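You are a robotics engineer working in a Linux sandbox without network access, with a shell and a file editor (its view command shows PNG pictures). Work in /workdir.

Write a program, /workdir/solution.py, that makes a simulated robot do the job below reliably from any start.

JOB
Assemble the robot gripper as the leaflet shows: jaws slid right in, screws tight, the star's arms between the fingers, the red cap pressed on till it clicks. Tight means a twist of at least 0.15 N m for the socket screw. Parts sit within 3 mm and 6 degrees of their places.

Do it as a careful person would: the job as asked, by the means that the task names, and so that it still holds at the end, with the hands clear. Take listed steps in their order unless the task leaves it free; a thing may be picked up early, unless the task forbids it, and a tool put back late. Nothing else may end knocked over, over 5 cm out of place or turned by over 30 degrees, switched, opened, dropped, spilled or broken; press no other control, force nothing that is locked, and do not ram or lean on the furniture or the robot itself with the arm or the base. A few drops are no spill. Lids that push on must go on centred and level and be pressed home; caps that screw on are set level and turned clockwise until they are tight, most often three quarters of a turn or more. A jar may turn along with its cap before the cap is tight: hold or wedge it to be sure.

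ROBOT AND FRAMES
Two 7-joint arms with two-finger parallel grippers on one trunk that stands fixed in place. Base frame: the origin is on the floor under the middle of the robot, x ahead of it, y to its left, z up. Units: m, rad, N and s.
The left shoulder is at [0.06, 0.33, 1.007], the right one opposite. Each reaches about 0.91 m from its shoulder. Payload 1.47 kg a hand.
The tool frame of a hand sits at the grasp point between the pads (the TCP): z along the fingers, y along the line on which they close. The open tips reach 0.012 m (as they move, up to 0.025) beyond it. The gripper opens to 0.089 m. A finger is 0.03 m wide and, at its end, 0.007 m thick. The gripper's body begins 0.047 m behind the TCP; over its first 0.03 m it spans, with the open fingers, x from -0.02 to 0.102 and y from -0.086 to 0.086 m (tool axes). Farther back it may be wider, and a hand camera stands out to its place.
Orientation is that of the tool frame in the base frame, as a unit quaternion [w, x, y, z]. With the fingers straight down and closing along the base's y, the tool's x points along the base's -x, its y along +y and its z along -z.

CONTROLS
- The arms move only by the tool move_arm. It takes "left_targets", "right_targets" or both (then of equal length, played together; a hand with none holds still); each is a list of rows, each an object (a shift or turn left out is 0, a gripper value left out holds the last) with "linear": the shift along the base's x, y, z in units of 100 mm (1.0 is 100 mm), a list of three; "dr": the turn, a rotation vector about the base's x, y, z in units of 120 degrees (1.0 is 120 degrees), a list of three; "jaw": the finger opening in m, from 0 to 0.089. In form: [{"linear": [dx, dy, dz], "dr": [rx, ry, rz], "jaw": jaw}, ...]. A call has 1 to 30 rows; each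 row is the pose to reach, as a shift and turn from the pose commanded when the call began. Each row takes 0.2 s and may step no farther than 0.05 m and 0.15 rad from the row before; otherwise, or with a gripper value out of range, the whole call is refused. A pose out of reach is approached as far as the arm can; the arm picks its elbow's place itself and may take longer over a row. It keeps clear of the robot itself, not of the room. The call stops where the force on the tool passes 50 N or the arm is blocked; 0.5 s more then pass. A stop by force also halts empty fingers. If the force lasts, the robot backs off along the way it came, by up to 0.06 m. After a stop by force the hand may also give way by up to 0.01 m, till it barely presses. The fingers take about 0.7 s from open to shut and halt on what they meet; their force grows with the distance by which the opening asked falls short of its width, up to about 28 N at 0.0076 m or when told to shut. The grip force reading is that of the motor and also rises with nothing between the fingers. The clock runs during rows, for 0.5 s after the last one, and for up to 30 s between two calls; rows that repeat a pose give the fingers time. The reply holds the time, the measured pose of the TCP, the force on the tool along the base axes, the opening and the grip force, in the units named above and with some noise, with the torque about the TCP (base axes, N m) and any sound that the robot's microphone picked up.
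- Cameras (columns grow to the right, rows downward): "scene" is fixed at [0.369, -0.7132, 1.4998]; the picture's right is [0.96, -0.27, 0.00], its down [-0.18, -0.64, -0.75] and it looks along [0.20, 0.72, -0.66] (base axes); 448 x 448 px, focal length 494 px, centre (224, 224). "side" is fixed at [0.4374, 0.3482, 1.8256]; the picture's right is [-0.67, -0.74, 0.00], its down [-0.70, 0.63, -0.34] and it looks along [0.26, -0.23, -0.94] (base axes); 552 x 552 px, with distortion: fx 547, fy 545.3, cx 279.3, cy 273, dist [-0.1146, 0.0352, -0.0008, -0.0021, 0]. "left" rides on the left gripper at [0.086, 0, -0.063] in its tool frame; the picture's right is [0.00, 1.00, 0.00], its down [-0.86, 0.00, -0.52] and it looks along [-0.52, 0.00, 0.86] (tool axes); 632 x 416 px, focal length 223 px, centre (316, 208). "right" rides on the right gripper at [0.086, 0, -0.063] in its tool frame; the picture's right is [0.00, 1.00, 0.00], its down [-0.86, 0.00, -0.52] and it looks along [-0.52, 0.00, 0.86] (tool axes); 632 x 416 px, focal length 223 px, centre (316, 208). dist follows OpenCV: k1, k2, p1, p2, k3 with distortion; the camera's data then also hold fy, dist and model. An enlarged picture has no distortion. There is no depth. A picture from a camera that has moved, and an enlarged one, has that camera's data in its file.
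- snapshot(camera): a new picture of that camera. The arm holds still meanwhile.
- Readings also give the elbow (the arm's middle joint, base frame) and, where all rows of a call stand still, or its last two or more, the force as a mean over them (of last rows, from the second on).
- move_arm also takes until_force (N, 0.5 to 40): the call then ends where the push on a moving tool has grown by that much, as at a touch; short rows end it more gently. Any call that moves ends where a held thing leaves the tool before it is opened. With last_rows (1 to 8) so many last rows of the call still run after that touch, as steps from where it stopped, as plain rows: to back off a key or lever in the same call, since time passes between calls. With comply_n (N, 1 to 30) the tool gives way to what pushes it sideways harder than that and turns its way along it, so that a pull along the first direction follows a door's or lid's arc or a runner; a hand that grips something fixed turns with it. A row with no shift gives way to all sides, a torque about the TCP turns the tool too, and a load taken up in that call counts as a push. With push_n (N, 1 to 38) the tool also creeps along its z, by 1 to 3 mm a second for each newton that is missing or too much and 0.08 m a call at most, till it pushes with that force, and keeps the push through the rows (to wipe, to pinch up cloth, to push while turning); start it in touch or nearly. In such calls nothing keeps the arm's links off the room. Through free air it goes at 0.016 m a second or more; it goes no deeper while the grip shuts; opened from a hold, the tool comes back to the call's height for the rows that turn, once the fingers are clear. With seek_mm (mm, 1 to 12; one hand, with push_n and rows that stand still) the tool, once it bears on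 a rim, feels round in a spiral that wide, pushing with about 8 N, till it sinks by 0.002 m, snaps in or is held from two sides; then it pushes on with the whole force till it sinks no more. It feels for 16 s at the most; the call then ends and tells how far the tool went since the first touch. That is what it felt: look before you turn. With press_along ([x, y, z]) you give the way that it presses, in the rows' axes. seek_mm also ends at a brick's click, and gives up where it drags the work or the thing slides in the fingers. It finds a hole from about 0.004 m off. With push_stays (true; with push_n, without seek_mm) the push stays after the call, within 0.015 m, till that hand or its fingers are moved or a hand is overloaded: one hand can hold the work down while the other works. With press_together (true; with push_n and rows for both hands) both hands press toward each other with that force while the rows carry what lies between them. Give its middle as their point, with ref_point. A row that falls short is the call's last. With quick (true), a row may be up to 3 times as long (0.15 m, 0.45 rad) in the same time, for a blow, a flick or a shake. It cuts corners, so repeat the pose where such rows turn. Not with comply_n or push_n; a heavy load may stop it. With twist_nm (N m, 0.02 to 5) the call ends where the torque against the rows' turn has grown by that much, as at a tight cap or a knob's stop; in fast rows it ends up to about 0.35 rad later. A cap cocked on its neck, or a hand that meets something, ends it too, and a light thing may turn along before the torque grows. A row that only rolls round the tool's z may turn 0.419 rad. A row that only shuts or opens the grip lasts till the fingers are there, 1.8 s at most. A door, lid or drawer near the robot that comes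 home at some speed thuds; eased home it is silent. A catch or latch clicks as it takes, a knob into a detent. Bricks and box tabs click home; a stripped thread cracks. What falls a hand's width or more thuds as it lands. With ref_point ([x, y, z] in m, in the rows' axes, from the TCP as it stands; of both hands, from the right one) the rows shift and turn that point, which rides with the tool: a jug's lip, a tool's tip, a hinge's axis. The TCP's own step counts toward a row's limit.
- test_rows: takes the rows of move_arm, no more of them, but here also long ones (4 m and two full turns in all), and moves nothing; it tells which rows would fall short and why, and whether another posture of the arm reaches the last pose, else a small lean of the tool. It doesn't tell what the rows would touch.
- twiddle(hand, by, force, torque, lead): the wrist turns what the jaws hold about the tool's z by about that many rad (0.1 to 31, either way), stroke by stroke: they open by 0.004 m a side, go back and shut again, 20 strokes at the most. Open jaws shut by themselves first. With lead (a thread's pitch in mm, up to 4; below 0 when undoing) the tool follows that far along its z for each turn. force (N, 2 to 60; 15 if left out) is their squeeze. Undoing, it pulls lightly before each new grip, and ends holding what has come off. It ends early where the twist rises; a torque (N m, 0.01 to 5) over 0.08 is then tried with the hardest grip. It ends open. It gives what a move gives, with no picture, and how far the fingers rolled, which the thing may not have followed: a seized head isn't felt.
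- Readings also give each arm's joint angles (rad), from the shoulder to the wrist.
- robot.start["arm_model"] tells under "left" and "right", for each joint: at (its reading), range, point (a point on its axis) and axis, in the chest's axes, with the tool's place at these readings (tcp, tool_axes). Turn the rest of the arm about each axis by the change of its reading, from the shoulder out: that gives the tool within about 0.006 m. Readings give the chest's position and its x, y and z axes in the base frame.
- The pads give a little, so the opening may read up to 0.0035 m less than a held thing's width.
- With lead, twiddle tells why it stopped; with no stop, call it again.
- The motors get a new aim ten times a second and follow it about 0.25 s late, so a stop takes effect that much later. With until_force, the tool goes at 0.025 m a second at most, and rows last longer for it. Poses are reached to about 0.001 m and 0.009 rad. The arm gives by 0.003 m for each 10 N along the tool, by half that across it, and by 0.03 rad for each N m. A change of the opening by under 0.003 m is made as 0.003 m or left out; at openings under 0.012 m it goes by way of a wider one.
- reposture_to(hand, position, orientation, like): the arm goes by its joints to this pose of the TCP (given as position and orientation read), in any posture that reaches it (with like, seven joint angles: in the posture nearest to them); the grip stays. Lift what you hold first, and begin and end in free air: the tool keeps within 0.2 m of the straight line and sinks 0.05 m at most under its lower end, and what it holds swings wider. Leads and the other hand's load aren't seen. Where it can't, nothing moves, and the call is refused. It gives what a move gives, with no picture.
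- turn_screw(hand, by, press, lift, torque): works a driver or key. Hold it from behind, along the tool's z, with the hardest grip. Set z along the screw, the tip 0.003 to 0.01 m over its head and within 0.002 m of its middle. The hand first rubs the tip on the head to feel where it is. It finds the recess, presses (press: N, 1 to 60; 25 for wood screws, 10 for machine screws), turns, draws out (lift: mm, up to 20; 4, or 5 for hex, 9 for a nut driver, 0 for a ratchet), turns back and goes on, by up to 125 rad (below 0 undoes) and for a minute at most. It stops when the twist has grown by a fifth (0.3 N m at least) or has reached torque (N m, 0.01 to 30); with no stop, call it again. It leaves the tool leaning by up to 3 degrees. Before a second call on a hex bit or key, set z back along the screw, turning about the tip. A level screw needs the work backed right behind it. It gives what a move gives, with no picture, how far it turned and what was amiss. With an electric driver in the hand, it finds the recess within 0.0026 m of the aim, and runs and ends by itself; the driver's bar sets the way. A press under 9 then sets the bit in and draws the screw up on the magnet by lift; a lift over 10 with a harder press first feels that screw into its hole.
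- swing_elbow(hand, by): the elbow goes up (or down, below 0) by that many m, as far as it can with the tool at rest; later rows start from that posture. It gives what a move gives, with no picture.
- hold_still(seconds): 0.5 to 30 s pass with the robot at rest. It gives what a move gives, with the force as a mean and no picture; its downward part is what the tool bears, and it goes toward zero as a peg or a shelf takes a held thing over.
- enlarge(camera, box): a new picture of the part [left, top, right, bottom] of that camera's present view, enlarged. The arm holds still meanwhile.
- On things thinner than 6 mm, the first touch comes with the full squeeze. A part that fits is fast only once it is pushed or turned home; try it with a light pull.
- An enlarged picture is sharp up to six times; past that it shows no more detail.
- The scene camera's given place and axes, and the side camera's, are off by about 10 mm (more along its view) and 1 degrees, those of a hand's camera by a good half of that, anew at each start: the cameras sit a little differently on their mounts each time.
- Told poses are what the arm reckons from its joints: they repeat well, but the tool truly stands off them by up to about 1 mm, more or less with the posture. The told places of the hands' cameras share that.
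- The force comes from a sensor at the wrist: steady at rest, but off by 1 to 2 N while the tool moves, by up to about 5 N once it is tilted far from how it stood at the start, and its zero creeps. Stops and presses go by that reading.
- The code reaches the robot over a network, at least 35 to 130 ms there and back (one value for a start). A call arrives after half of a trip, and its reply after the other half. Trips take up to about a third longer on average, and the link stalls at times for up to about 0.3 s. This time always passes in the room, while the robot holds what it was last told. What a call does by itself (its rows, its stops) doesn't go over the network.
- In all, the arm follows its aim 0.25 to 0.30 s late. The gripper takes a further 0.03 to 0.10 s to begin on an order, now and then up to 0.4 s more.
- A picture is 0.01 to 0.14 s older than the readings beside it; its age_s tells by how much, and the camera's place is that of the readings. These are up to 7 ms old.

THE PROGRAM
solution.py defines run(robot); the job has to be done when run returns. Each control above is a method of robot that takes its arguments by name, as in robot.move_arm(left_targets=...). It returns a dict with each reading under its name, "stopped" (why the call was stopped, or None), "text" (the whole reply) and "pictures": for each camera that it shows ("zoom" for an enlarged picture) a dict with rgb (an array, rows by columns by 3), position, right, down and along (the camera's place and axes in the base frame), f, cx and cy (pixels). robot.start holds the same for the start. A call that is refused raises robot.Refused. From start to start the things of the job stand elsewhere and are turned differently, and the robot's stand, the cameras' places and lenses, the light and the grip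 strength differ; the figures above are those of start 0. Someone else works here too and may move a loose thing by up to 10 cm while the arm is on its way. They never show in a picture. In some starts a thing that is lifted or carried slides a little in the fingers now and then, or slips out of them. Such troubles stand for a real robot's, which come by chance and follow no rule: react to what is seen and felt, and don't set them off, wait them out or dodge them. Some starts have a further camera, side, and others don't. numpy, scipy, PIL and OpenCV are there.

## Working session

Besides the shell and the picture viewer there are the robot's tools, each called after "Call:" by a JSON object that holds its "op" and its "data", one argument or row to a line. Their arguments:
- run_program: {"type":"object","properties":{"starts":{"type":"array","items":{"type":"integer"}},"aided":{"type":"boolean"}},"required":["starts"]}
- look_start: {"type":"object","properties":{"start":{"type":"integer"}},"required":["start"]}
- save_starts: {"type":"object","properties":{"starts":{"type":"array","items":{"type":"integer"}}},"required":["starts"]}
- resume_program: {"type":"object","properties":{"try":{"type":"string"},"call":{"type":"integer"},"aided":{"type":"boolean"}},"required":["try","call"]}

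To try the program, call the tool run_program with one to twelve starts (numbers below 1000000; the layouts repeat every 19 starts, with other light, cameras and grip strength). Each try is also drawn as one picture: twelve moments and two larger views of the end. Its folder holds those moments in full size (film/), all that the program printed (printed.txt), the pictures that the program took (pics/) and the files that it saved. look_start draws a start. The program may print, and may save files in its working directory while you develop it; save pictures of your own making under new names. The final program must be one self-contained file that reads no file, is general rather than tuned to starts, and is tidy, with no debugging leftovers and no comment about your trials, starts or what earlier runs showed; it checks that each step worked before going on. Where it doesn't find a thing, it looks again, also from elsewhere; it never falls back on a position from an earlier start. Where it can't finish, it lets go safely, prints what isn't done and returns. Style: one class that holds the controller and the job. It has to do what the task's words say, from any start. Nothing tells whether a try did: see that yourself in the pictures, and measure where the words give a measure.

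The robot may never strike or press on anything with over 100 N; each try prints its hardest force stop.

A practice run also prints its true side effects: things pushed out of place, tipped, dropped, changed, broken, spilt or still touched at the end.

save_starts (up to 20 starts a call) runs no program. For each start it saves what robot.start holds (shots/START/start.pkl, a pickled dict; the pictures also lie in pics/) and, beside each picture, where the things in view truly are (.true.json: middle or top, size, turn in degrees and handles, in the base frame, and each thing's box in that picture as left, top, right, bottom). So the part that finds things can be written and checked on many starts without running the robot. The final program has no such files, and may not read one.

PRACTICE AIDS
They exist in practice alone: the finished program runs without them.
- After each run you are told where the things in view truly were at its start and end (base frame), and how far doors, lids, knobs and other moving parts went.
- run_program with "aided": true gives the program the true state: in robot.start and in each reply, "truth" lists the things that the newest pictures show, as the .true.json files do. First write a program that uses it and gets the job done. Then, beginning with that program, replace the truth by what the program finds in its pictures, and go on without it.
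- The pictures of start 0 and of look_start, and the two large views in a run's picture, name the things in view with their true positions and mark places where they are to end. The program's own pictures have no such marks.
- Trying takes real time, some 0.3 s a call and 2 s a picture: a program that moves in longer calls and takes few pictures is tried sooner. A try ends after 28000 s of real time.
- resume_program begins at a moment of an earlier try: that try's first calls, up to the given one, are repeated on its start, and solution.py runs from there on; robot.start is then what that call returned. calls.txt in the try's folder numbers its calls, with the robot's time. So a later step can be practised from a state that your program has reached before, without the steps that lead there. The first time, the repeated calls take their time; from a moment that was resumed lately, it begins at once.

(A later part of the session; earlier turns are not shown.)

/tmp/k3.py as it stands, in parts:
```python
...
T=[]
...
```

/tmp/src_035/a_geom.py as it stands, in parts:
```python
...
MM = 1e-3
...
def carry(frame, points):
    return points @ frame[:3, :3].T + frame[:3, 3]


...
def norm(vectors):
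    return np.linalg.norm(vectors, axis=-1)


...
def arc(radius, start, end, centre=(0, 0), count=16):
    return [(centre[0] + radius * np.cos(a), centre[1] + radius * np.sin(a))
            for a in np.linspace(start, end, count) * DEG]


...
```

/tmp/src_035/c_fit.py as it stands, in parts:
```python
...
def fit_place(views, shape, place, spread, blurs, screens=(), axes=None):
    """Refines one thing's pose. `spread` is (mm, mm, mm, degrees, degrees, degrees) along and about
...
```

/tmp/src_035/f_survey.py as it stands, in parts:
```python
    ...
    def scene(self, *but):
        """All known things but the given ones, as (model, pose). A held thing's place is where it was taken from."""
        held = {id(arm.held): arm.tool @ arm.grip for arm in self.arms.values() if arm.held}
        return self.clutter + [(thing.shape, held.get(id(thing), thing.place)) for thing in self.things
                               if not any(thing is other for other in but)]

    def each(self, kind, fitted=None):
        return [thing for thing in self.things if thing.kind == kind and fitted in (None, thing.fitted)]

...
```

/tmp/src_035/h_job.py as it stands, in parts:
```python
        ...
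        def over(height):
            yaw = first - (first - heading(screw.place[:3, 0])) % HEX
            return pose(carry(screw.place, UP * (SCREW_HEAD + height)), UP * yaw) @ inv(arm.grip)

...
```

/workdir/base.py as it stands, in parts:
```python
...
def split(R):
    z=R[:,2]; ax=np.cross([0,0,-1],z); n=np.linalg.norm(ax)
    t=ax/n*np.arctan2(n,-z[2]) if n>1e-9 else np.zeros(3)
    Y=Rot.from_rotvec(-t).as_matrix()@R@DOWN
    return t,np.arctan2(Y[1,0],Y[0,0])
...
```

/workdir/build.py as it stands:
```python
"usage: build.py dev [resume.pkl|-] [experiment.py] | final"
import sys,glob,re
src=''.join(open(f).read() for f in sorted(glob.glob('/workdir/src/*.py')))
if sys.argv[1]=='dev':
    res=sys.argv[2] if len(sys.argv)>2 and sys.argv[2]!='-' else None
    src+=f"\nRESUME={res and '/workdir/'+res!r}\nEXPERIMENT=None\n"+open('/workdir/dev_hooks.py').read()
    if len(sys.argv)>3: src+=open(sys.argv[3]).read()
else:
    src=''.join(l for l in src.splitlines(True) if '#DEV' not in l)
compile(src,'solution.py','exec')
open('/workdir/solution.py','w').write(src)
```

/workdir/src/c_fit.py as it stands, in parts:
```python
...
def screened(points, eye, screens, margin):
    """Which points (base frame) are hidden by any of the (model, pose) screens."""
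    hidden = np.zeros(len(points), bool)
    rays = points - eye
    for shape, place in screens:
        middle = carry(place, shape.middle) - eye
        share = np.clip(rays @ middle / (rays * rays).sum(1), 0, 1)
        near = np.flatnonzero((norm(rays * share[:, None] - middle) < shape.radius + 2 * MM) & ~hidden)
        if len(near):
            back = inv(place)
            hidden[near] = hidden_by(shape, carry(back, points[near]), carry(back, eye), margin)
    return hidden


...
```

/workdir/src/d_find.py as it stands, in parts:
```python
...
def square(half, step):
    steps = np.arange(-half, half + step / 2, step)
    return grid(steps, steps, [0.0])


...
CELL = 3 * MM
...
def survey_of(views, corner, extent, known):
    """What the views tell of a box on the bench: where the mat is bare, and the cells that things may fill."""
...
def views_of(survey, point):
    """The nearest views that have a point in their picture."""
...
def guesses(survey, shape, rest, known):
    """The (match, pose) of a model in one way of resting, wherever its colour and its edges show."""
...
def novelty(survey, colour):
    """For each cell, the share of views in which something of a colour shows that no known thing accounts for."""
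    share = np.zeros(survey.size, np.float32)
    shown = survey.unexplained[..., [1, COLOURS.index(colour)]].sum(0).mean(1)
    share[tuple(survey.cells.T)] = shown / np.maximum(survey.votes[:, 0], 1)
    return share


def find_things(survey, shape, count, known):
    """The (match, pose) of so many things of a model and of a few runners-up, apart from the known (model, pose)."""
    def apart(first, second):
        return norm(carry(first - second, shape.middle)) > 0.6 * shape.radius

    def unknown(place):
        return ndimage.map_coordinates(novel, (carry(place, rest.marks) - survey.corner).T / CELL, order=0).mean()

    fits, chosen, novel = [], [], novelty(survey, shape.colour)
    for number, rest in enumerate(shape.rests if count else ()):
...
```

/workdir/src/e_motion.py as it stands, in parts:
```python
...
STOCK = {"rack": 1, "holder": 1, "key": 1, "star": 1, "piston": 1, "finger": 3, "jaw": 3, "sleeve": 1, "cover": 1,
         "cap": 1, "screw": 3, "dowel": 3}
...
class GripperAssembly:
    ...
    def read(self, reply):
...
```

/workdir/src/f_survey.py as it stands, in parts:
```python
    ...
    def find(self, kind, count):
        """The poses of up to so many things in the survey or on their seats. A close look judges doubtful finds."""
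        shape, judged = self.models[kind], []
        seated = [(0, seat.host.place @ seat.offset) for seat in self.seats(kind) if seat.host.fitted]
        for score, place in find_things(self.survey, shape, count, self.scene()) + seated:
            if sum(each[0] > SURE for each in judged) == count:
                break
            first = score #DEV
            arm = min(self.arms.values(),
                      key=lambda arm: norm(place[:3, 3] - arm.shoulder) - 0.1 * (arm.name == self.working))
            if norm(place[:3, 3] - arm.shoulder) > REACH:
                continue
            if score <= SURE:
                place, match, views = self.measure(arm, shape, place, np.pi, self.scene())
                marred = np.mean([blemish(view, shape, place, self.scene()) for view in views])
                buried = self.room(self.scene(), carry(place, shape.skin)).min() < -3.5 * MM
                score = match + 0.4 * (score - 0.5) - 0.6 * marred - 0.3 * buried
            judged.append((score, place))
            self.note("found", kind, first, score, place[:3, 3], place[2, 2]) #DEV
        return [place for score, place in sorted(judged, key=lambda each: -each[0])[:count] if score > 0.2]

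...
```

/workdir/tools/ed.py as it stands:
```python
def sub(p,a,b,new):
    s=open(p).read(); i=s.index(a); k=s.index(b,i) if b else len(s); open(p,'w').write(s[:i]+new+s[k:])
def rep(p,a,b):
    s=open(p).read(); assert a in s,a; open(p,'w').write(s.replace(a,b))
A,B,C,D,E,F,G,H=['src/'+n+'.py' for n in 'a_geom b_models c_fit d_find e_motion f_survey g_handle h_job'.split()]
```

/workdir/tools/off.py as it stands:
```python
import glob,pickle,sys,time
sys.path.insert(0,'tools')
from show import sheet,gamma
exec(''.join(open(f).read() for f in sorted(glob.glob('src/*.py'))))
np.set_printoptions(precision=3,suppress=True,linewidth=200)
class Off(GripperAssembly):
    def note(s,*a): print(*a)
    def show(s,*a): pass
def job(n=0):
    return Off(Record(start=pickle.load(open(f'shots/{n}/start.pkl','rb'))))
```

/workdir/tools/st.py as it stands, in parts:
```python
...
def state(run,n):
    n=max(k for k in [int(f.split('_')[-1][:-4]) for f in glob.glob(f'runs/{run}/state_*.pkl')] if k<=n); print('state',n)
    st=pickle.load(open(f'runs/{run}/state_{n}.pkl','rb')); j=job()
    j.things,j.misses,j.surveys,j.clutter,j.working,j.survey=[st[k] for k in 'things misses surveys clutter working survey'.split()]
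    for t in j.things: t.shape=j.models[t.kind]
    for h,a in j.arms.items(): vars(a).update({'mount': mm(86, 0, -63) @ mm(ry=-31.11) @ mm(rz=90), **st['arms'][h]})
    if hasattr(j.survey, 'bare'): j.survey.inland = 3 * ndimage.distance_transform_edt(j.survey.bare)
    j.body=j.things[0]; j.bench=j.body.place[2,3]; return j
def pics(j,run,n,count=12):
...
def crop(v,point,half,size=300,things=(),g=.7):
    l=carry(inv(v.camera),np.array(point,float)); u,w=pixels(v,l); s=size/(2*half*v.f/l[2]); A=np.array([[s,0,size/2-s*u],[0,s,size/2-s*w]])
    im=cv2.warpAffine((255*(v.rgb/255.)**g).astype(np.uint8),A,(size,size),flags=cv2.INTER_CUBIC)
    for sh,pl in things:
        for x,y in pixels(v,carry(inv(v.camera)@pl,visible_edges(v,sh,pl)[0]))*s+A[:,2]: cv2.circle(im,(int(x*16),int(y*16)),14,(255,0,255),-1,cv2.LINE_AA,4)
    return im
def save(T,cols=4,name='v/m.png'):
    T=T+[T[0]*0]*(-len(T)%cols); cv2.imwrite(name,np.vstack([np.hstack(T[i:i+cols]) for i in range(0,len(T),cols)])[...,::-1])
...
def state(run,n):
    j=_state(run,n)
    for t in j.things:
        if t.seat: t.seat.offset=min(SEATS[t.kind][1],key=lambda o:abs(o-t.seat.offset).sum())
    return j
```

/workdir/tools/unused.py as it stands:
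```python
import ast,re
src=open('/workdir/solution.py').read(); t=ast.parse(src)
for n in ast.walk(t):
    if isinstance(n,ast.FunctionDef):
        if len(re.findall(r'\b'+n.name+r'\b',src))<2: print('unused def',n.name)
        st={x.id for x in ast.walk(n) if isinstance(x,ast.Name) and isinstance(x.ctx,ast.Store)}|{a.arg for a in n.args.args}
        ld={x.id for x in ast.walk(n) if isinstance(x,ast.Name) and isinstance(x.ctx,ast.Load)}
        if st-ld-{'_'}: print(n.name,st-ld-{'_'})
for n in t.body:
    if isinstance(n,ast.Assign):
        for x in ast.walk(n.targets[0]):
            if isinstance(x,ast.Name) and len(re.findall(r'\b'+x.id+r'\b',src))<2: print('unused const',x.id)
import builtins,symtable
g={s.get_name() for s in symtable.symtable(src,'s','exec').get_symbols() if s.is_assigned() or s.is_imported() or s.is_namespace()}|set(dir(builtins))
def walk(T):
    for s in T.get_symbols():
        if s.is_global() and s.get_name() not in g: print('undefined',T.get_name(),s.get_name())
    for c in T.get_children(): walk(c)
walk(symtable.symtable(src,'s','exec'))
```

```bash
cd /workdir && grep -E "found dowel|SETBACK|FIT dowel" runs/033_start8/out.txt | awk '{n=substr($2,2)+0} n>=250&&n<=560' | cut -c1-110; cat > /tmp/k4.py <<'EOF'
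exec(open('tools/st.py').read())
run='033_start8'; T=[]
for a in (387,457,519):
    b=min(k for k in [int(f.split('_')[-1][:-4]) for f in glob.glob(f'runs/{run}/state_*.pkl')] if k>=a)
    j=state(run,b); views=[v for v in pics(j,run,a,16) if v.f<400][-12:]
    d=j.each('dowel',False); j.things=[t for t in j.things if t.fitted or t.kind!='dowel']; j.clutter=[]
    S=survey_of(views,j.body.place[:3,3]-(0.36,0.75,0),(0.78,1.5,0.17),j.scene()); sh=j.models['dowel']; j.clutter=S.stands
    got=find_things(S,sh,1,j.scene()); print([carry(t.place,sh.middle) for t in d],[(round(float(s),2),carry(p,sh.middle)) for s,p in got])
    for p in ([d[0].place]+[p for s,p in got]+[d[0].place]*5)[:6]:
        c=carry(p,sh.middle); T.append(crop(views_of(S,c)[0],c,.03,170))
save(T,6)
EOF
python3 /tmp/k4.py | sed 's/array//g'
```

```text
670s #263 FIT dowel [0.431 -0.146 0.740] 1.00
703s #276 SETBACK the dowel slipped out of the fingers 
801s #323 found dowel 0.48 0.0844 [0.492 0.019 0.752] 0.0000
810s #327 found dowel 0.42 0.42 [0.382 -0.054 0.741] -0.0000
818s #331 found dowel 0.41 0.10 [0.507 0.035 0.747] 0.19
828s #335 found dowel 0.40 -0.0018 [0.545 -0.047 0.817] -0.0000
837s #339 found dowel 0.37 0.20 [0.613 0.006 0.812] 0.0000
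845s #343 found dowel 0 -0.0755 [0.543 0.028 0.816] 1.00
852s #344 FIT dowel [0.382 -0.054 0.741] -0.0000
905s #356 SETBACK the dowel slipped out of the fingers 
996s #397 found dowel 0.49 0.41 [0.438 -0.137 0.746] 0.0000
1011s #402 found dowel 0.46 0.18 [0.881 0.454 0.746] 0.0000
1023s #406 found dowel 0.44 0.33 [0.485 -0.036 0.751] -0.20
1032s #410 found dowel 0.44 0.46 [0.508 0.012 0.755] 0.18
1041s #414 found dowel 0.44 0.12 [0.485 -0.036 0.751] -0.19
1049s #418 found dowel 0 0.0474 [0.549 0.039 0.821] 0.0000
1049s #418 FIT dowel [0.508 0.012 0.755] 0.18
1081s #424 SETBACK there is no way to take hold of the dowel 
1239s #487 found dowel 0.56 0.66 [0.496 -0.007 0.756] 0.0000
1246s #488 SETBACK no dowel is in sight and within reach 
1359s #529 found dowel 0.45 -0.25 [0.880 0.454 0.740] 0.0000
1370s #533 found dowel 0.42 0.26 [0.507 -0.036 0.747] 0.21
1377s #537 found dowel 0.41 0.16 [0.616 0.018 0.818] -0.0000
1392s #542 found dowel 0.40 0.31 [0.437 -0.137 0.745] 0.0000
1400s #546 found dowel 0.39 0.16 [0.614 0.006 0.813] 0.0000
1410s #550 found dowel 0 -0.0136 [0.550 0.039 0.822] 0.0000
1416s #551 FIT dowel [0.437 -0.137 0.745] 0.0000
state 418
[([0.498, 0.012, 0.757])] [(0.49, ([ 0.448, -0.14 ,  0.744])), (0.46, ([0.879, 0.453, 0.745])), (0.44, ([ 0.494, -0.03 ,  0.756])), (0.44, ([0.494, 0.029, 0.756])), (0.44, ([ 0.493, -0.037,  0.763]))]
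state 487
[([ 0.501, -0.017,  0.756])] [(0.56, ([ 0.497, -0.003,  0.756])), (0.49, ([0.491, 0.003, 0.756])), (0.47, ([ 0.492, -0.022,  0.756])), (0.46, ([ 0.497, -0.035,  0.756])), (0.45, ([0.492, 0.029, 0.756]))]
state 550
[([ 0.447, -0.142,  0.745])] [(0.45, ([0.89 , 0.454, 0.745])), (0.42, ([0.492, 0.029, 0.755])), (0.42, ([ 0.493, -0.029,  0.756])), (0.42, ([0.886, 0.445, 0.744])), (0.41, ([0.611, 0.025, 0.817]))]
```

View /workdir/v/m.png

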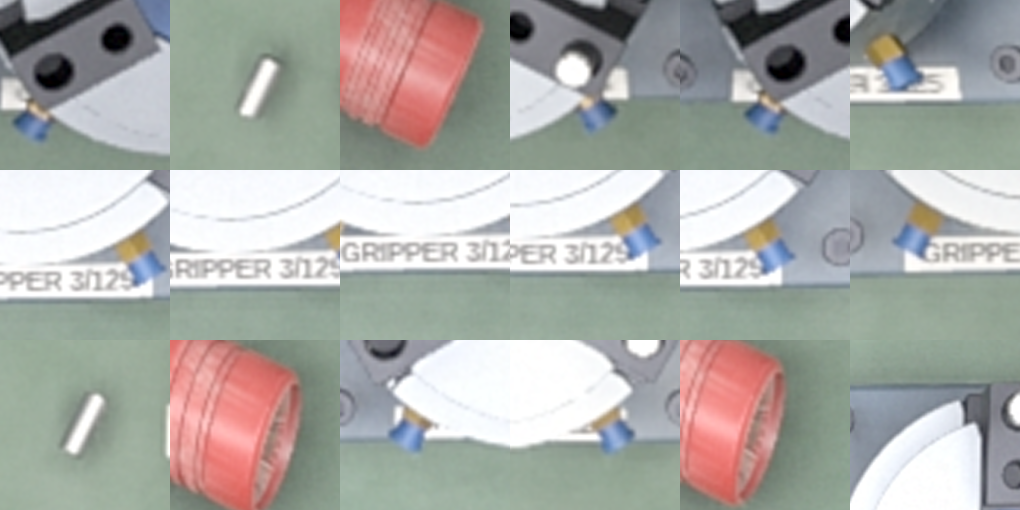

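```bash
cd /workdir && grep -n "def arc" -A4 src/a_geom.py && cat > /tmp/e.py <<'EOF'
exec(open('tools/ed.py').read())
rep(D,'''def find_things(survey, shape, count, known):
    """The (match, pose) of so many things of a model and of a few runners-up, apart from the known (model, pose)."""''',
'''def find_things(survey, shape, count, known, last):
    """The (match, pose) of so many things of a model and of a few runners-up, apart from the known (model, pose).
    For the kind that is looked for last, it also counts if a find covers a whole patch that is left over."""''')
rep(D,'''        return ndimage.map_coordinates(novel, (carry(place, rest.marks) - survey.corner).T / CELL, order=0).mean()
''','''        marks = carry(place, rest.marks) - survey.corner
        ring = marks.mean(0) + [(x, y, 0) for x, y in arc(shape.radius + 4 * MM, 0, 330, count=12)]
        inside, around = (ndimage.map_coordinates(novel, points.T / CELL, order=0).mean() for points in (marks, ring))
        return inside + last * np.clip(4 * (inside - 2 * around - 0.35), 0, 1)
''')
rep(F,'''find_things(self.survey, shape, count, self.scene()) + seated''','''find_things(self.survey, shape, count, self.scene(), kind == list(STOCK)[-1]) + seated''')
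EOF
python3 /tmp/e.py; cat > tools/redowel.py <<'EOF'
exec(open('tools/st.py').read())
import io
jobs=[('033_start8',a) for a in (55,307,387,457,519,1628,1686,1745,1821)]+[('034_start22',55),('037_start34',55),('033_start4',53),('034_start20',55),('034_start25',55),('034_start36',55),('033_start13',55),('033_start18',55),('034_start29',55)]
for run,a in jobs[int(sys.argv[1])::2]:
    b=min(k for k in [int(f.split('_')[-1][:-4]) for f in glob.glob(f'runs/{run}/state_*.pkl')] if k>=a)
    with contextlib.redirect_stdout(io.StringIO()): j=state(run,b)
    views=[v for v in pics(j,run,a,16) if v.f<400][-12:]
    d=j.each('dowel',False); j.things=[t for t in j.things if t.fitted or t.kind!='dowel']; j.clutter=[]
    S=survey_of(views,j.body.place[:3,3]-(0.36,0.75,0),(0.78,1.5,0.17),j.scene()); sh=j.models['dowel']; j.clutter=S.stands
    got=find_things(S,sh,len(d),j.scene(),True); print(run,a,len(d),*[f'{s:.2f}{carry(p,sh.middle)}{abs(p[2,2]):.0f}' for s,p in got[:len(d)+2]],flush=True)
EOF
(python3 tools/redowel.py 0 > /tmp/r0.txt 2>&1 & python3 tools/redowel.py 1 > /tmp/r1.txt 2>&1; wait); sort /tmp/r0.txt /tmp/r1.txt | sed 's/  */ /g'; sed -i 's/find_things(S,sh,1,j.scene())/find_things(S,sh,1,j.scene(),True)/' /tmp/k3.py;  python3 /tmp/k3.py | grep float | sed 's/np.float64//g; s/array//g'
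```

```text
158:def arc(radius, start, end, centre=(0, 0), count=16):
159-    return [(centre[0] + radius * np.cos(a), centre[1] + radius * np.sin(a))
160-            for a in np.linspace(start, end, count) * DEG]
161-
162-
033_start13 55 3 1.15[ 0.526 -0.38 0.751]1 1.14[ 0.523 -0.462 0.752]1 1.13[ 0.345 -0.442 0.75 ]1
033_start18 55 3 1.23[ 0.457 -0.147 0.75 ]1 1.18[ 0.511 -0.218 0.75 ]1 1.09[ 0.666 -0.183 0.75 ]1
033_start4 53 3 1.23[0.492 0.09 0.75 ]1 1.13[ 0.74 -0.17 0.75]1 1.06[ 0.737 -0.338 0.75 ]1
033_start8 1628 1 0.45[0.882 0.459 0.744]0 0.43[0.885 0.453 0.751]1 0.42[ 0.492 -0.03 0.756]0
033_start8 1686 1 0.42[ 0.497 -0.03 0.756]0 0.40[0.492 0.02 0.756]0 0.39[ 0.611 -0.026 0.818]0
033_start8 1745 1 0.64[ 0.564 -0.254 0.745]0 0.46[0.878 0.453 0.744]0 0.45[ 0.493 -0.031 0.756]0
033_start8 1821 1 0.58[ 0.564 -0.253 0.746]0 0.53[ 0.497 -0.013 0.756]0 0.49[0.491 0.003 0.756]0
033_start8 307 1 0.65[ 0.372 -0.05 0.745]0 0.48[ 0.492 -0. 0.756]0 0.41[0.492 0.029 0.755]0
033_start8 387 1 0.74[ 0.448 -0.14 0.744]0 0.46[0.879 0.453 0.745]0 0.44[ 0.494 -0.03 0.756]0
033_start8 457 1 0.69[ 0.448 -0.139 0.745]0 0.56[ 0.497 -0.003 0.756]0 0.49[0.491 0.003 0.756]0
033_start8 519 1 0.65[ 0.449 -0.14 0.745]0 0.45[0.89 0.454 0.745]0 0.42[ 0.493 -0.029 0.756]0
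033_start8 55 3 1.24[ 0.431 -0.146 0.751]1 1.18[0.381 0.083 0.751]1 1.15[ 0.61 -0.363 0.751]1 0.58[0.87 0.448 0.75 ]1
034_start20 55 3 1.17[ 0.666 -0.156 0.751]1 1.06[ 0.753 -0.23 0.751]1 1.04[0.659 0.033 0.75 ]1
034_start22 55 3 1.23[0.375 0.02 0.75 ]1 1.16[ 0.529 -0.266 0.751]1 0.74[ 0.391 -0.339 0.745]0 0.43[ 0.462 -0.033 0.819]0 0.38[ 0.506 -0.058 0.817]0
034_start25 55 3 1.22[ 0.694 -0.507 0.751]1 1.19[ 0.493 -0.116 0.751]1 1.17[ 0.396 -0.09 0.75 ]1
034_start29 55 3 1.18[ 0.582 -0.322 0.75 ]1 1.15[ 0.435 -0.155 0.75 ]1 1.07[ 0.588 -0.592 0.75 ]1
034_start36 55 3 1.23[ 0.427 -0.403 0.75 ]1 1.15[ 0.506 -0.415 0.751]1 1.15[ 0.599 -0.485 0.751]1
037_start34 55 3 1.17[ 0.6 -0.439 0.75 ]1 1.15[ 0.642 -0.184 0.75 ]1 0.68[0.62 0.067 0.762]1
[((0.75), ([0.529, 0.246, 0.743]), (-0.0)), ((0.44), ([0.929, 0.472, 0.744]), (0.0)), ((0.42), ([0.93 , 0.447, 0.739]), (1.0)), ((0.41), ([0.935, 0.456, 0.74 ]), (1.0)), ((0.35), ([ 0.542, -0.016,  0.751]), (1.0))]
[((0.72), ([0.528, 0.244, 0.746]), (0.0)), ((0.48), ([ 0.542, -0.019,  0.756]), (-0.0)), ((0.46), ([0.542, 0.002, 0.756]), (0.0)), ((0.4), ([0.543, 0.042, 0.755]), (-0.0)), ((0.38), ([0.584, 0.043, 0.847]), (1.0))]
```

```bash
cd /workdir && cat > /tmp/k4.py <<'EOF'
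exec(open('tools/st.py').read())
run='033_start8'; T=[]; c=np.array([.564,-.254,.745])
for a in (1628,1686,1821):
    b=min(k for k in [int(f.split('_')[-1][:-4]) for f in glob.glob(f'runs/{run}/state_*.pkl')] if k>=a)
    j=state(run,b); views=[v for v in pics(j,run,a,16) if v.f<400][-12:]
    print([(t.kind,t.place[:3,3]) for t in j.things if norm(t.place[:3,3]-c)<.09])
    d=j.each('dowel',False); j.things=[t for t in j.things if t.fitted or t.kind!='dowel']; j.clutter=[]
    S=survey_of(views,j.body.place[:3,3]-(0.36,0.75,0),(0.78,1.5,0.17),j.scene()); sh=j.models['dowel']; j.clutter=S.stands
    P=S.corner+S.cells*CELL; near=(norm(P-c)<0.02); print(near.sum(),S.votes[near].mean(0), (S.votes[near,2]>=.45*S.votes[near,0]).sum())
    print([round(s,2) for s,p in guesses(S,sh,sh.rests[1],j.scene()) if norm(carry(p,sh.middle)-c)<.02])
    vs=(views_of(S,c)*2)[:4]
    T+=[crop(v,c,.025,110) for v in vs]
    for k in (1,2):
      for v in vs:
        w=Record(**vars(v)); w.rgb=np.repeat(v.colours[...,k:k+1],3,2).astype(np.uint8)*255; T.append(crop(w,c,.025,110))
save(T,12)
EOF
python3 /tmp/k4.py | sed 's/array//g; s/np.float64//g'
```

```text
state 1654
[]
115 [6.791 5.878 4.765 2.8   0.    0.2   0.   ] 92
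[(0.19), (0.21), (0.17)]
state 1714
[]
122 [8.    6.82  5.549 3.303 0.    0.574 0.   ] 105
[(0.18), (0.14), (0.19), (0.18)]
state 1849
[]
132 [8.962 7.72  6.159 4.568 0.    0.447 0.   ] 100
[(0.17), (0.2), (0.18)]
```

View /workdir/v/m.png

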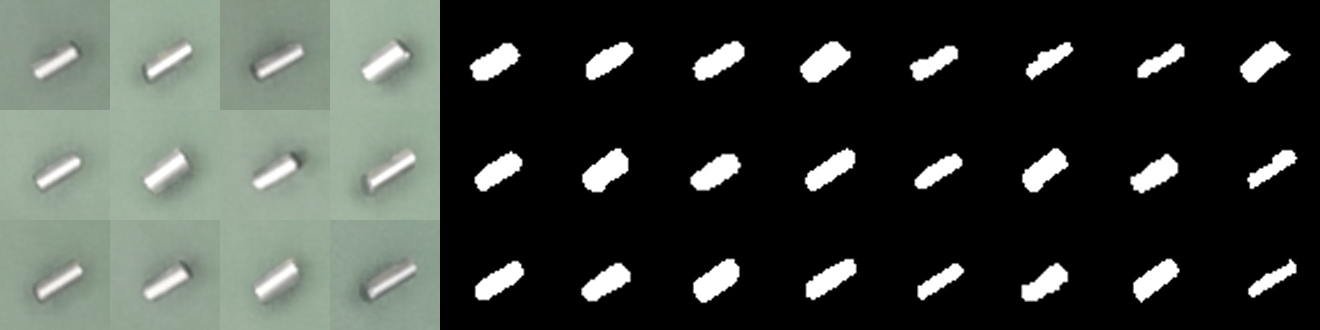

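```bash
cd /workdir && python3 - <<'EOF' | sed 's/array//g; s/np.float64//g'
exec(open('tools/st.py').read())
run='033_start8'; T=[]; c=np.array([.564,-.254,.745])
for a in (1628,1686):
    b=min(k for k in [int(f.split('_')[-1][:-4]) for f in glob.glob(f'runs/{run}/state_*.pkl')] if k>=a)
    j=state(run,b); views=[v for v in pics(j,run,a,16) if v.f<400][-12:]
    j.things=[t for t in j.things if t.fitted or t.kind!='dowel']; j.clutter=[]
    S=survey_of(views,j.body.place[:3,3]-(0.36,0.75,0),(0.78,1.5,0.17),j.scene()); sh=j.models['dowel']; j.clutter=S.stands
    N=novelty(S,'bright'); r=sh.rests[1]
    def u(p): return ndimage.map_coordinates(N,(carry(p,r.marks)-S.corner).T/CELL,order=0).round(1)
    if a==1628: print(carry(r.place,r.marks)/MM)
    for s,p in guesses(S,sh,r,j.scene()):
        if norm(carry(p,sh.middle)-c)<.02:
            q,m=fit_place(views_of(S,c),sh,p,(3,3,1,0,0,8),(2,1),j.scene()); print(round(s,2),(carry(p,sh.middle)-c)/MM,u(p),round(m,2),(carry(q,sh.middle)-c)/MM,u(q))
EOF
```

```text
state 1654
[[ 10.     -0.     10.   ]
 [-10.     -1.623   9.729]
 [  9.091  -0.     10.   ]
 [  7.273  -0.     10.   ]
 [  3.636   0.     10.   ]
 [  1.818   1.623   9.729]
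 [  0.      1.623   9.729]
 [ -1.818   3.071   8.946]
 [ -3.636  -3.071   8.946]
 [ -5.455  -3.071   8.946]
 [ -7.273  -1.623   9.729]
 [ -9.091   0.     10.   ]]
0.19 [-4.732 -1.264 -0.614] [1. 0. 1. 1. 1. 0. 0. 0. 1. 1. 1. 0.] 0.24 [-5.794 -1.785  0.592] [0.  0.  0.  0.8 0.7 0.  0.  0.  1.  1.  0.6 0. ]
0.21 [-4.732 -1.264 -0.614] [0.  0.9 0.  1.  0.8 0.  1.  0.  1.  1.  1.  0.9] 0.26 [-5.846 -2.18   0.958] [0.  0.  0.  0.  0.7 0.  0.  0.  1.  1.  0.6 0. ]
0.17 [-1.732  1.736 -0.614] [1.  0.  1.  1.  1.  1.  1.  1.  0.  0.  0.  0.5] 0.23 [-0.586  3.17  -0.302] [0.  0.  0.  0.9 1.  1.  1.  1.  0.  0.  0.  0. ]
state 1714
0.18 [-4.732 -1.264 -0.614] [0.9 0.  0.9 1.  1.  0.  0.  0.  1.  1.  0.8 0. ] 0.27 [-5.791 -2.076  0.486] [0.  0.  0.  0.7 0.  0.  0.  0.  1.  1.  0.  0. ]
0.14 [-7.732  1.736 -0.614] [0.  0.8 0.  0.  0.  0.  0.8 0.  1.  1.  1.  0.8] 0.28 [-5.735 -2.236  0.641] [0. 0. 0. 0. 0. 0. 0. 0. 1. 1. 0. 0.]
0.19 [-4.732 -1.264 -0.614] [0.  1.  0.  1.  0.8 0.  1.  0.  1.  1.  1.  1. ] 0.29 [-5.729 -2.301  0.687] [0. 0. 0. 0. 0. 0. 0. 0. 1. 1. 0. 0.]
0.18 [-1.732  1.736 -0.614] [0.9 0.  0.9 0.9 1.  1.  1.  1.  0.  0.  0.  0.6] 0.26 [-0.26   2.007 -0.187] [0.9 0.  0.9 1.  0.8 1.  1.  1.  0.  0.  0.  0. ]
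```

```bash
cd /workdir && cat > /tmp/e.py <<'EOF'
exec(open('tools/ed.py').read())
rep(D,'''        marks = carry(place, rest.marks) - survey.corner
        ring = marks.mean(0) + [(x, y, 0) for x, y in arc(shape.radius + 4 * MM, 0, 330, count=12)]
        inside, around = (ndimage.map_coordinates(novel, points.T / CELL, order=0).mean() for points in (marks, ring))
        return inside + last * np.clip(4 * (inside - 2 * around - 0.35), 0, 1)
''','''        middle = carry(place, shape.middle)
        ring = [(x, y, 0) for x, y in arc(shape.radius + 6 * MM, 0, 330, count=12)]
        top, core, around = (ndimage.map_coordinates(novel, (points - survey.corner).T / CELL, order=0)
                             for points in (carry(place, rest.marks), middle + square(CELL, CELL), middle + ring))
        return top.mean() + last * np.clip(4 * (core.max() - 2 * around.mean() - 0.6), 0, 1)
''')
EOF
python3 /tmp/e.py; (python3 tools/redowel.py 0 > /tmp/r0.txt 2>&1 & python3 tools/redowel.py 1 > /tmp/r1.txt 2>&1; wait); sort /tmp/r0.txt /tmp/r1.txt | sed 's/  */ /g'; python3 /tmp/k3.py | grep float | sed 's/np.float64//g; s/array//g'
```

```text
033_start13 55 3 1.13[ 0.345 -0.442 0.75 ]1 1.04[ 0.523 -0.462 0.752]1 0.96[ 0.526 -0.38 0.751]1
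033_start18 55 3 1.21[ 0.457 -0.147 0.75 ]1 1.00[ 0.511 -0.218 0.75 ]1 0.95[ 0.666 -0.183 0.75 ]1
033_start4 53 3 1.23[0.492 0.09 0.75 ]1 0.88[ 0.74 -0.17 0.75]1 0.83[ 0.737 -0.338 0.75 ]1
033_start8 1628 1 0.53[ 0.558 -0.256 0.746]0 0.45[0.882 0.459 0.744]0 0.43[0.885 0.453 0.751]1
033_start8 1686 1 0.53[ 0.558 -0.256 0.746]0 0.42[ 0.497 -0.03 0.756]0 0.40[0.492 0.02 0.756]0
033_start8 1745 1 0.64[ 0.564 -0.254 0.745]0 0.46[0.878 0.453 0.744]0 0.45[ 0.493 -0.031 0.756]0
033_start8 1821 1 0.64[ 0.564 -0.253 0.746]0 0.53[ 0.497 -0.013 0.756]0 0.49[0.491 0.003 0.756]0
033_start8 307 1 0.67[ 0.372 -0.05 0.745]0 0.48[ 0.492 -0. 0.756]0 0.41[0.492 0.029 0.755]0
033_start8 387 1 0.73[ 0.448 -0.14 0.744]0 0.46[0.879 0.453 0.745]0 0.44[ 0.494 -0.03 0.756]0
033_start8 457 1 0.61[ 0.448 -0.138 0.745]0 0.56[ 0.497 -0.003 0.756]0 0.49[0.491 0.003 0.756]0
033_start8 519 1 0.65[ 0.446 -0.144 0.746]0 0.45[0.89 0.454 0.745]0 0.42[ 0.493 -0.029 0.756]0
033_start8 55 3 1.06[ 0.431 -0.146 0.751]1 0.93[0.381 0.083 0.751]1 0.90[ 0.61 -0.363 0.751]1 0.37[0.87 0.448 0.75 ]1
034_start20 55 3 0.92[ 0.666 -0.156 0.751]1 0.88[ 0.753 -0.23 0.751]1 0.84[0.659 0.033 0.75 ]1
034_start22 55 3 1.23[0.375 0.02 0.75 ]1 1.06[ 0.529 -0.266 0.751]1 0.74[ 0.391 -0.339 0.745]0 0.59[ 0.725 -0.109 0.745]0 0.56[ 0.723 -0.15 0.75 ]1
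034_start25 55 3 1.22[ 0.694 -0.507 0.751]1 1.17[ 0.396 -0.09 0.75 ]1 1.01[ 0.493 -0.116 0.751]1
034_start29 55 3 0.93[ 0.582 -0.322 0.75 ]1 0.90[ 0.435 -0.155 0.75 ]1 0.88[ 0.588 -0.592 0.75 ]1
034_start36 55 3 1.23[ 0.427 -0.403 0.75 ]1 1.14[ 0.506 -0.415 0.751]1 0.90[ 0.599 -0.485 0.751]1
037_start34 55 3 1.02[ 0.6 -0.439 0.75 ]1 0.93[ 0.642 -0.184 0.75 ]1 0.68[0.62 0.067 0.762]1
[((0.75), ([0.529, 0.246, 0.743]), (-0.0)), ((0.44), ([0.929, 0.472, 0.744]), (0.0)), ((0.42), ([0.93 , 0.447, 0.739]), (1.0)), ((0.41), ([0.935, 0.456, 0.74 ]), (1.0)), ((0.35), ([ 0.542, -0.016,  0.751]), (1.0))]
[((0.72), ([0.528, 0.244, 0.746]), (0.0)), ((0.48), ([ 0.542, -0.019,  0.756]), (-0.0)), ((0.46), ([0.542, 0.002, 0.756]), (0.0)), ((0.4), ([0.543, 0.042, 0.755]), (-0.0)), ((0.38), ([0.584, 0.043, 0.847]), (1.0))]
```

```bash
cd /workdir && cat > /tmp/e.py <<'EOF'
exec(open('tools/ed.py').read())
rep(D,'''        ring = [(x, y, 0) for x, y in arc(shape.radius + 6 * MM, 0, 330, count=12)]
        top, core, around = (ndimage.map_coordinates(novel, (points - survey.corner).T / CELL, order=0)
                             for points in (carry(place, rest.marks), middle + square(CELL, CELL), middle + ring))
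        return top.mean() + last * np.clip(4 * (core.max() - 2 * around.mean() - 0.6), 0, 1)
''','''        ring = middle + [(x, y, 0) for x, y in arc(shape.radius + 6 * MM, 0, 330, count=12)]
        contrast = cells(novel, middle + square(CELL, CELL)).max() - 2 * cells(novel, ring).mean()
        alone = np.interp(contrast, (0.6, 0.85), (0, 1.4)) * cells(survey.bare, ring).mean()
        return cells(novel, carry(place, rest.marks)).mean() + last * alone
''')
rep(D,'''    def unknown(place):
''','''    def cells(values, points):
        return ndimage.map_coordinates(values, (points - survey.corner).T[:values.ndim] / CELL, order=0)

    def unknown(place):
''')
EOF
python3 /tmp/e.py; (python3 tools/redowel.py 0 > /tmp/r0.txt 2>&1 & python3 tools/redowel.py 1 > /tmp/r1.txt 2>&1; wait); sort /tmp/r0.txt /tmp/r1.txt | sed 's/  */ /g'; python3 /tmp/k3.py | grep float | sed 's/np.float64//g; s/array//g' | cut -c1-100; diff -r /tmp/src_035 src | grep '^>' | awk 'length>122'
```

```text
033_start13 55 3 1.14[ 0.345 -0.442 0.75 ]1 1.10[ 0.523 -0.462 0.752]1 0.99[ 0.526 -0.38 0.751]1
033_start18 55 3 1.31[ 0.457 -0.147 0.75 ]1 1.03[ 0.511 -0.218 0.75 ]1 0.94[ 0.666 -0.183 0.75 ]1
033_start4 53 3 1.24[0.492 0.09 0.75 ]1 0.88[ 0.74 -0.17 0.75]1 0.83[ 0.737 -0.338 0.75 ]1
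033_start8 1628 1 0.63[ 0.558 -0.256 0.746]0 0.45[0.882 0.459 0.744]0 0.43[0.885 0.453 0.751]1
033_start8 1686 1 0.63[ 0.558 -0.256 0.746]0 0.42[ 0.497 -0.03 0.756]0 0.40[0.492 0.02 0.756]0
033_start8 1745 1 0.74[ 0.564 -0.254 0.745]0 0.46[0.878 0.453 0.744]0 0.45[ 0.493 -0.031 0.756]0
033_start8 1821 1 0.74[ 0.564 -0.253 0.746]0 0.53[ 0.497 -0.013 0.756]0 0.49[0.491 0.003 0.756]0
033_start8 307 1 0.77[ 0.372 -0.05 0.745]0 0.48[ 0.492 -0. 0.756]0 0.41[0.492 0.029 0.755]0
033_start8 387 1 0.82[ 0.448 -0.14 0.744]0 0.46[0.879 0.453 0.745]0 0.44[ 0.494 -0.03 0.756]0
033_start8 457 1 0.71[ 0.448 -0.138 0.745]0 0.56[ 0.497 -0.003 0.756]0 0.49[0.491 0.003 0.756]0
033_start8 519 1 0.75[ 0.446 -0.144 0.746]0 0.45[0.89 0.454 0.745]0 0.42[ 0.493 -0.029 0.756]0
033_start8 55 3 1.08[ 0.431 -0.146 0.751]1 0.93[0.381 0.083 0.751]1 0.90[ 0.61 -0.363 0.751]1 0.37[0.87 0.448 0.75 ]1
034_start20 55 3 0.92[ 0.666 -0.156 0.751]1 0.91[ 0.753 -0.23 0.751]1 0.84[0.659 0.033 0.75 ]1
034_start22 55 3 1.33[0.375 0.02 0.75 ]1 1.12[ 0.529 -0.266 0.751]1 0.84[ 0.391 -0.339 0.745]0 0.54[ 0.723 -0.15 0.75 ]1 0.48[ 0.725 -0.109 0.745]0
034_start25 55 3 1.32[ 0.694 -0.507 0.751]1 1.18[ 0.396 -0.09 0.75 ]1 1.03[ 0.493 -0.116 0.751]1
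034_start29 55 3 0.93[ 0.582 -0.322 0.75 ]1 0.90[ 0.435 -0.155 0.75 ]1 0.87[ 0.588 -0.592 0.75 ]1
034_start36 55 3 1.33[ 0.427 -0.403 0.75 ]1 1.15[ 0.506 -0.415 0.751]1 0.90[ 0.599 -0.485 0.751]1
037_start34 55 3 1.06[ 0.6 -0.439 0.75 ]1 0.94[ 0.642 -0.184 0.75 ]1 0.68[0.62 0.067 0.762]1
[((0.85), ([0.529, 0.246, 0.743]), (-0.0)), ((0.44), ([0.929, 0.472, 0.744]), (0.0)), ((0.42), ([0.9
[((0.82), ([0.528, 0.244, 0.746]), (0.0)), ((0.48), ([ 0.542, -0.019,  0.756]), (-0.0)), ((0.46), ([
```

```bash
cd /workdir && python3 build.py final && python3 tools/unused.py; awk 'length>120' solution.py | head; grep -n "DEV\|truth\|save\|open(" solution.py | head -20; wc -l solution.py; diff /tmp/final_035.py solution.py
```

```text
unused def __init__
2321 solution.py
1004c1004
<     """Poses of a model in one way of resting where its colour and its edges show, the best first."""
---
>     """The (match, pose) of a model in one way of resting, wherever its colour and its edges show."""
1027c1027
<     return sorted(found, key=lambda guess: -guess[0])
---
>     return [guess for guess in found if guess[0] > 0.13]
1030,1031c1030,1031
< def novelty(survey, points, colour):
<     """The share of views in which something of a colour shows at the points that no known thing accounts for."""
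---
> def novelty(survey, colour):
>     """For each cell, the share of views in which something of a colour shows that no known thing accounts for."""
1035c1035
<     return ndimage.map_coordinates(share, (points - survey.corner).T / CELL, order=0).mean()
---
>     return share
1038,1039c1038,1040
< def find_things(survey, shape, count, known):
<     """The (match, pose) of so many things of a model and of a few runners-up, apart from the known (model, pose)."""
---
> def find_things(survey, shape, count, known, last):
>     """The (match, pose) of so many things of a model and of a few runners-up, apart from the known (model, pose).
>     For the kind that is looked for last, it also counts if a find covers a whole patch that is left over."""
1043c1044,1054
<     fits, chosen = [], []
---
>     def cells(values, points):
>         return ndimage.map_coordinates(values, (points - survey.corner).T[:values.ndim] / CELL, order=0)
> 
>     def unknown(place):
>         middle = carry(place, shape.middle)
>         ring = middle + [(x, y, 0) for x, y in arc(shape.radius + 6 * MM, 0, 330, count=12)]
>         contrast = cells(novel, middle + square(CELL, CELL)).max() - 2 * cells(novel, ring).mean()
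>         alone = np.interp(contrast, (0.6, 0.85), (0, 1.4)) * cells(survey.bare, ring).mean()
>         return cells(novel, carry(place, rest.marks)).mean() + last * alone
> 
>     fits, chosen, novel = [], [], novelty(survey, shape.colour)
1046c1057
<         for score, place in guesses(survey, shape, rest, known):
---
>         for _, place in sorted(guesses(survey, shape, rest, known), key=lambda each: -each[0] - unknown(each[1]) / 8):
1048c1059
<             if score < 0.15 or len(tried) > 3 + 3 * count:
---
>             if len(tried) > 5 + 3 * count:
1054c1065
<                 score += 0.25 * novelty(survey, carry(place, rest.marks), shape.colour) - 0.05 * (number > 0)
---
>                 score += 0.25 * unknown(place) - 0.05 * (number > 0)
1119a1131
> STRIDES = {"cover": 2.2, "key": 2.2}
1493c1505
<         for score, place in find_things(self.survey, shape, count, self.scene()) + seated:
---
>         for score, place in find_things(self.survey, shape, count, self.scene(), kind == list(STOCK)[-1]) + seated:
1764a1777
>                 score -= 0.01 * max((slid - expected)[2, 3] / MM - 10, 0)
1909c1922
<         for aside in {"sleeve": SIDESTEPS + SLEEVE_AIM, "key": 2.2 * SIDESTEPS}.get(seat.kind, SIDESTEPS):
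---
>         for aside in SIDESTEPS * STRIDES.get(seat.kind, 1) + SLEEVE_AIM * (seat.kind == "sleeve"):
```

```bash
cd /workdir && cp solution.py /tmp/final_038.py && rm -rf /tmp/src_038 && cp -r src /tmp/src_038 && python3 -c "import ast;ast.parse(open('solution.py').read())" && python3 -c "import solution" && echo ok
```

```text
ok
```

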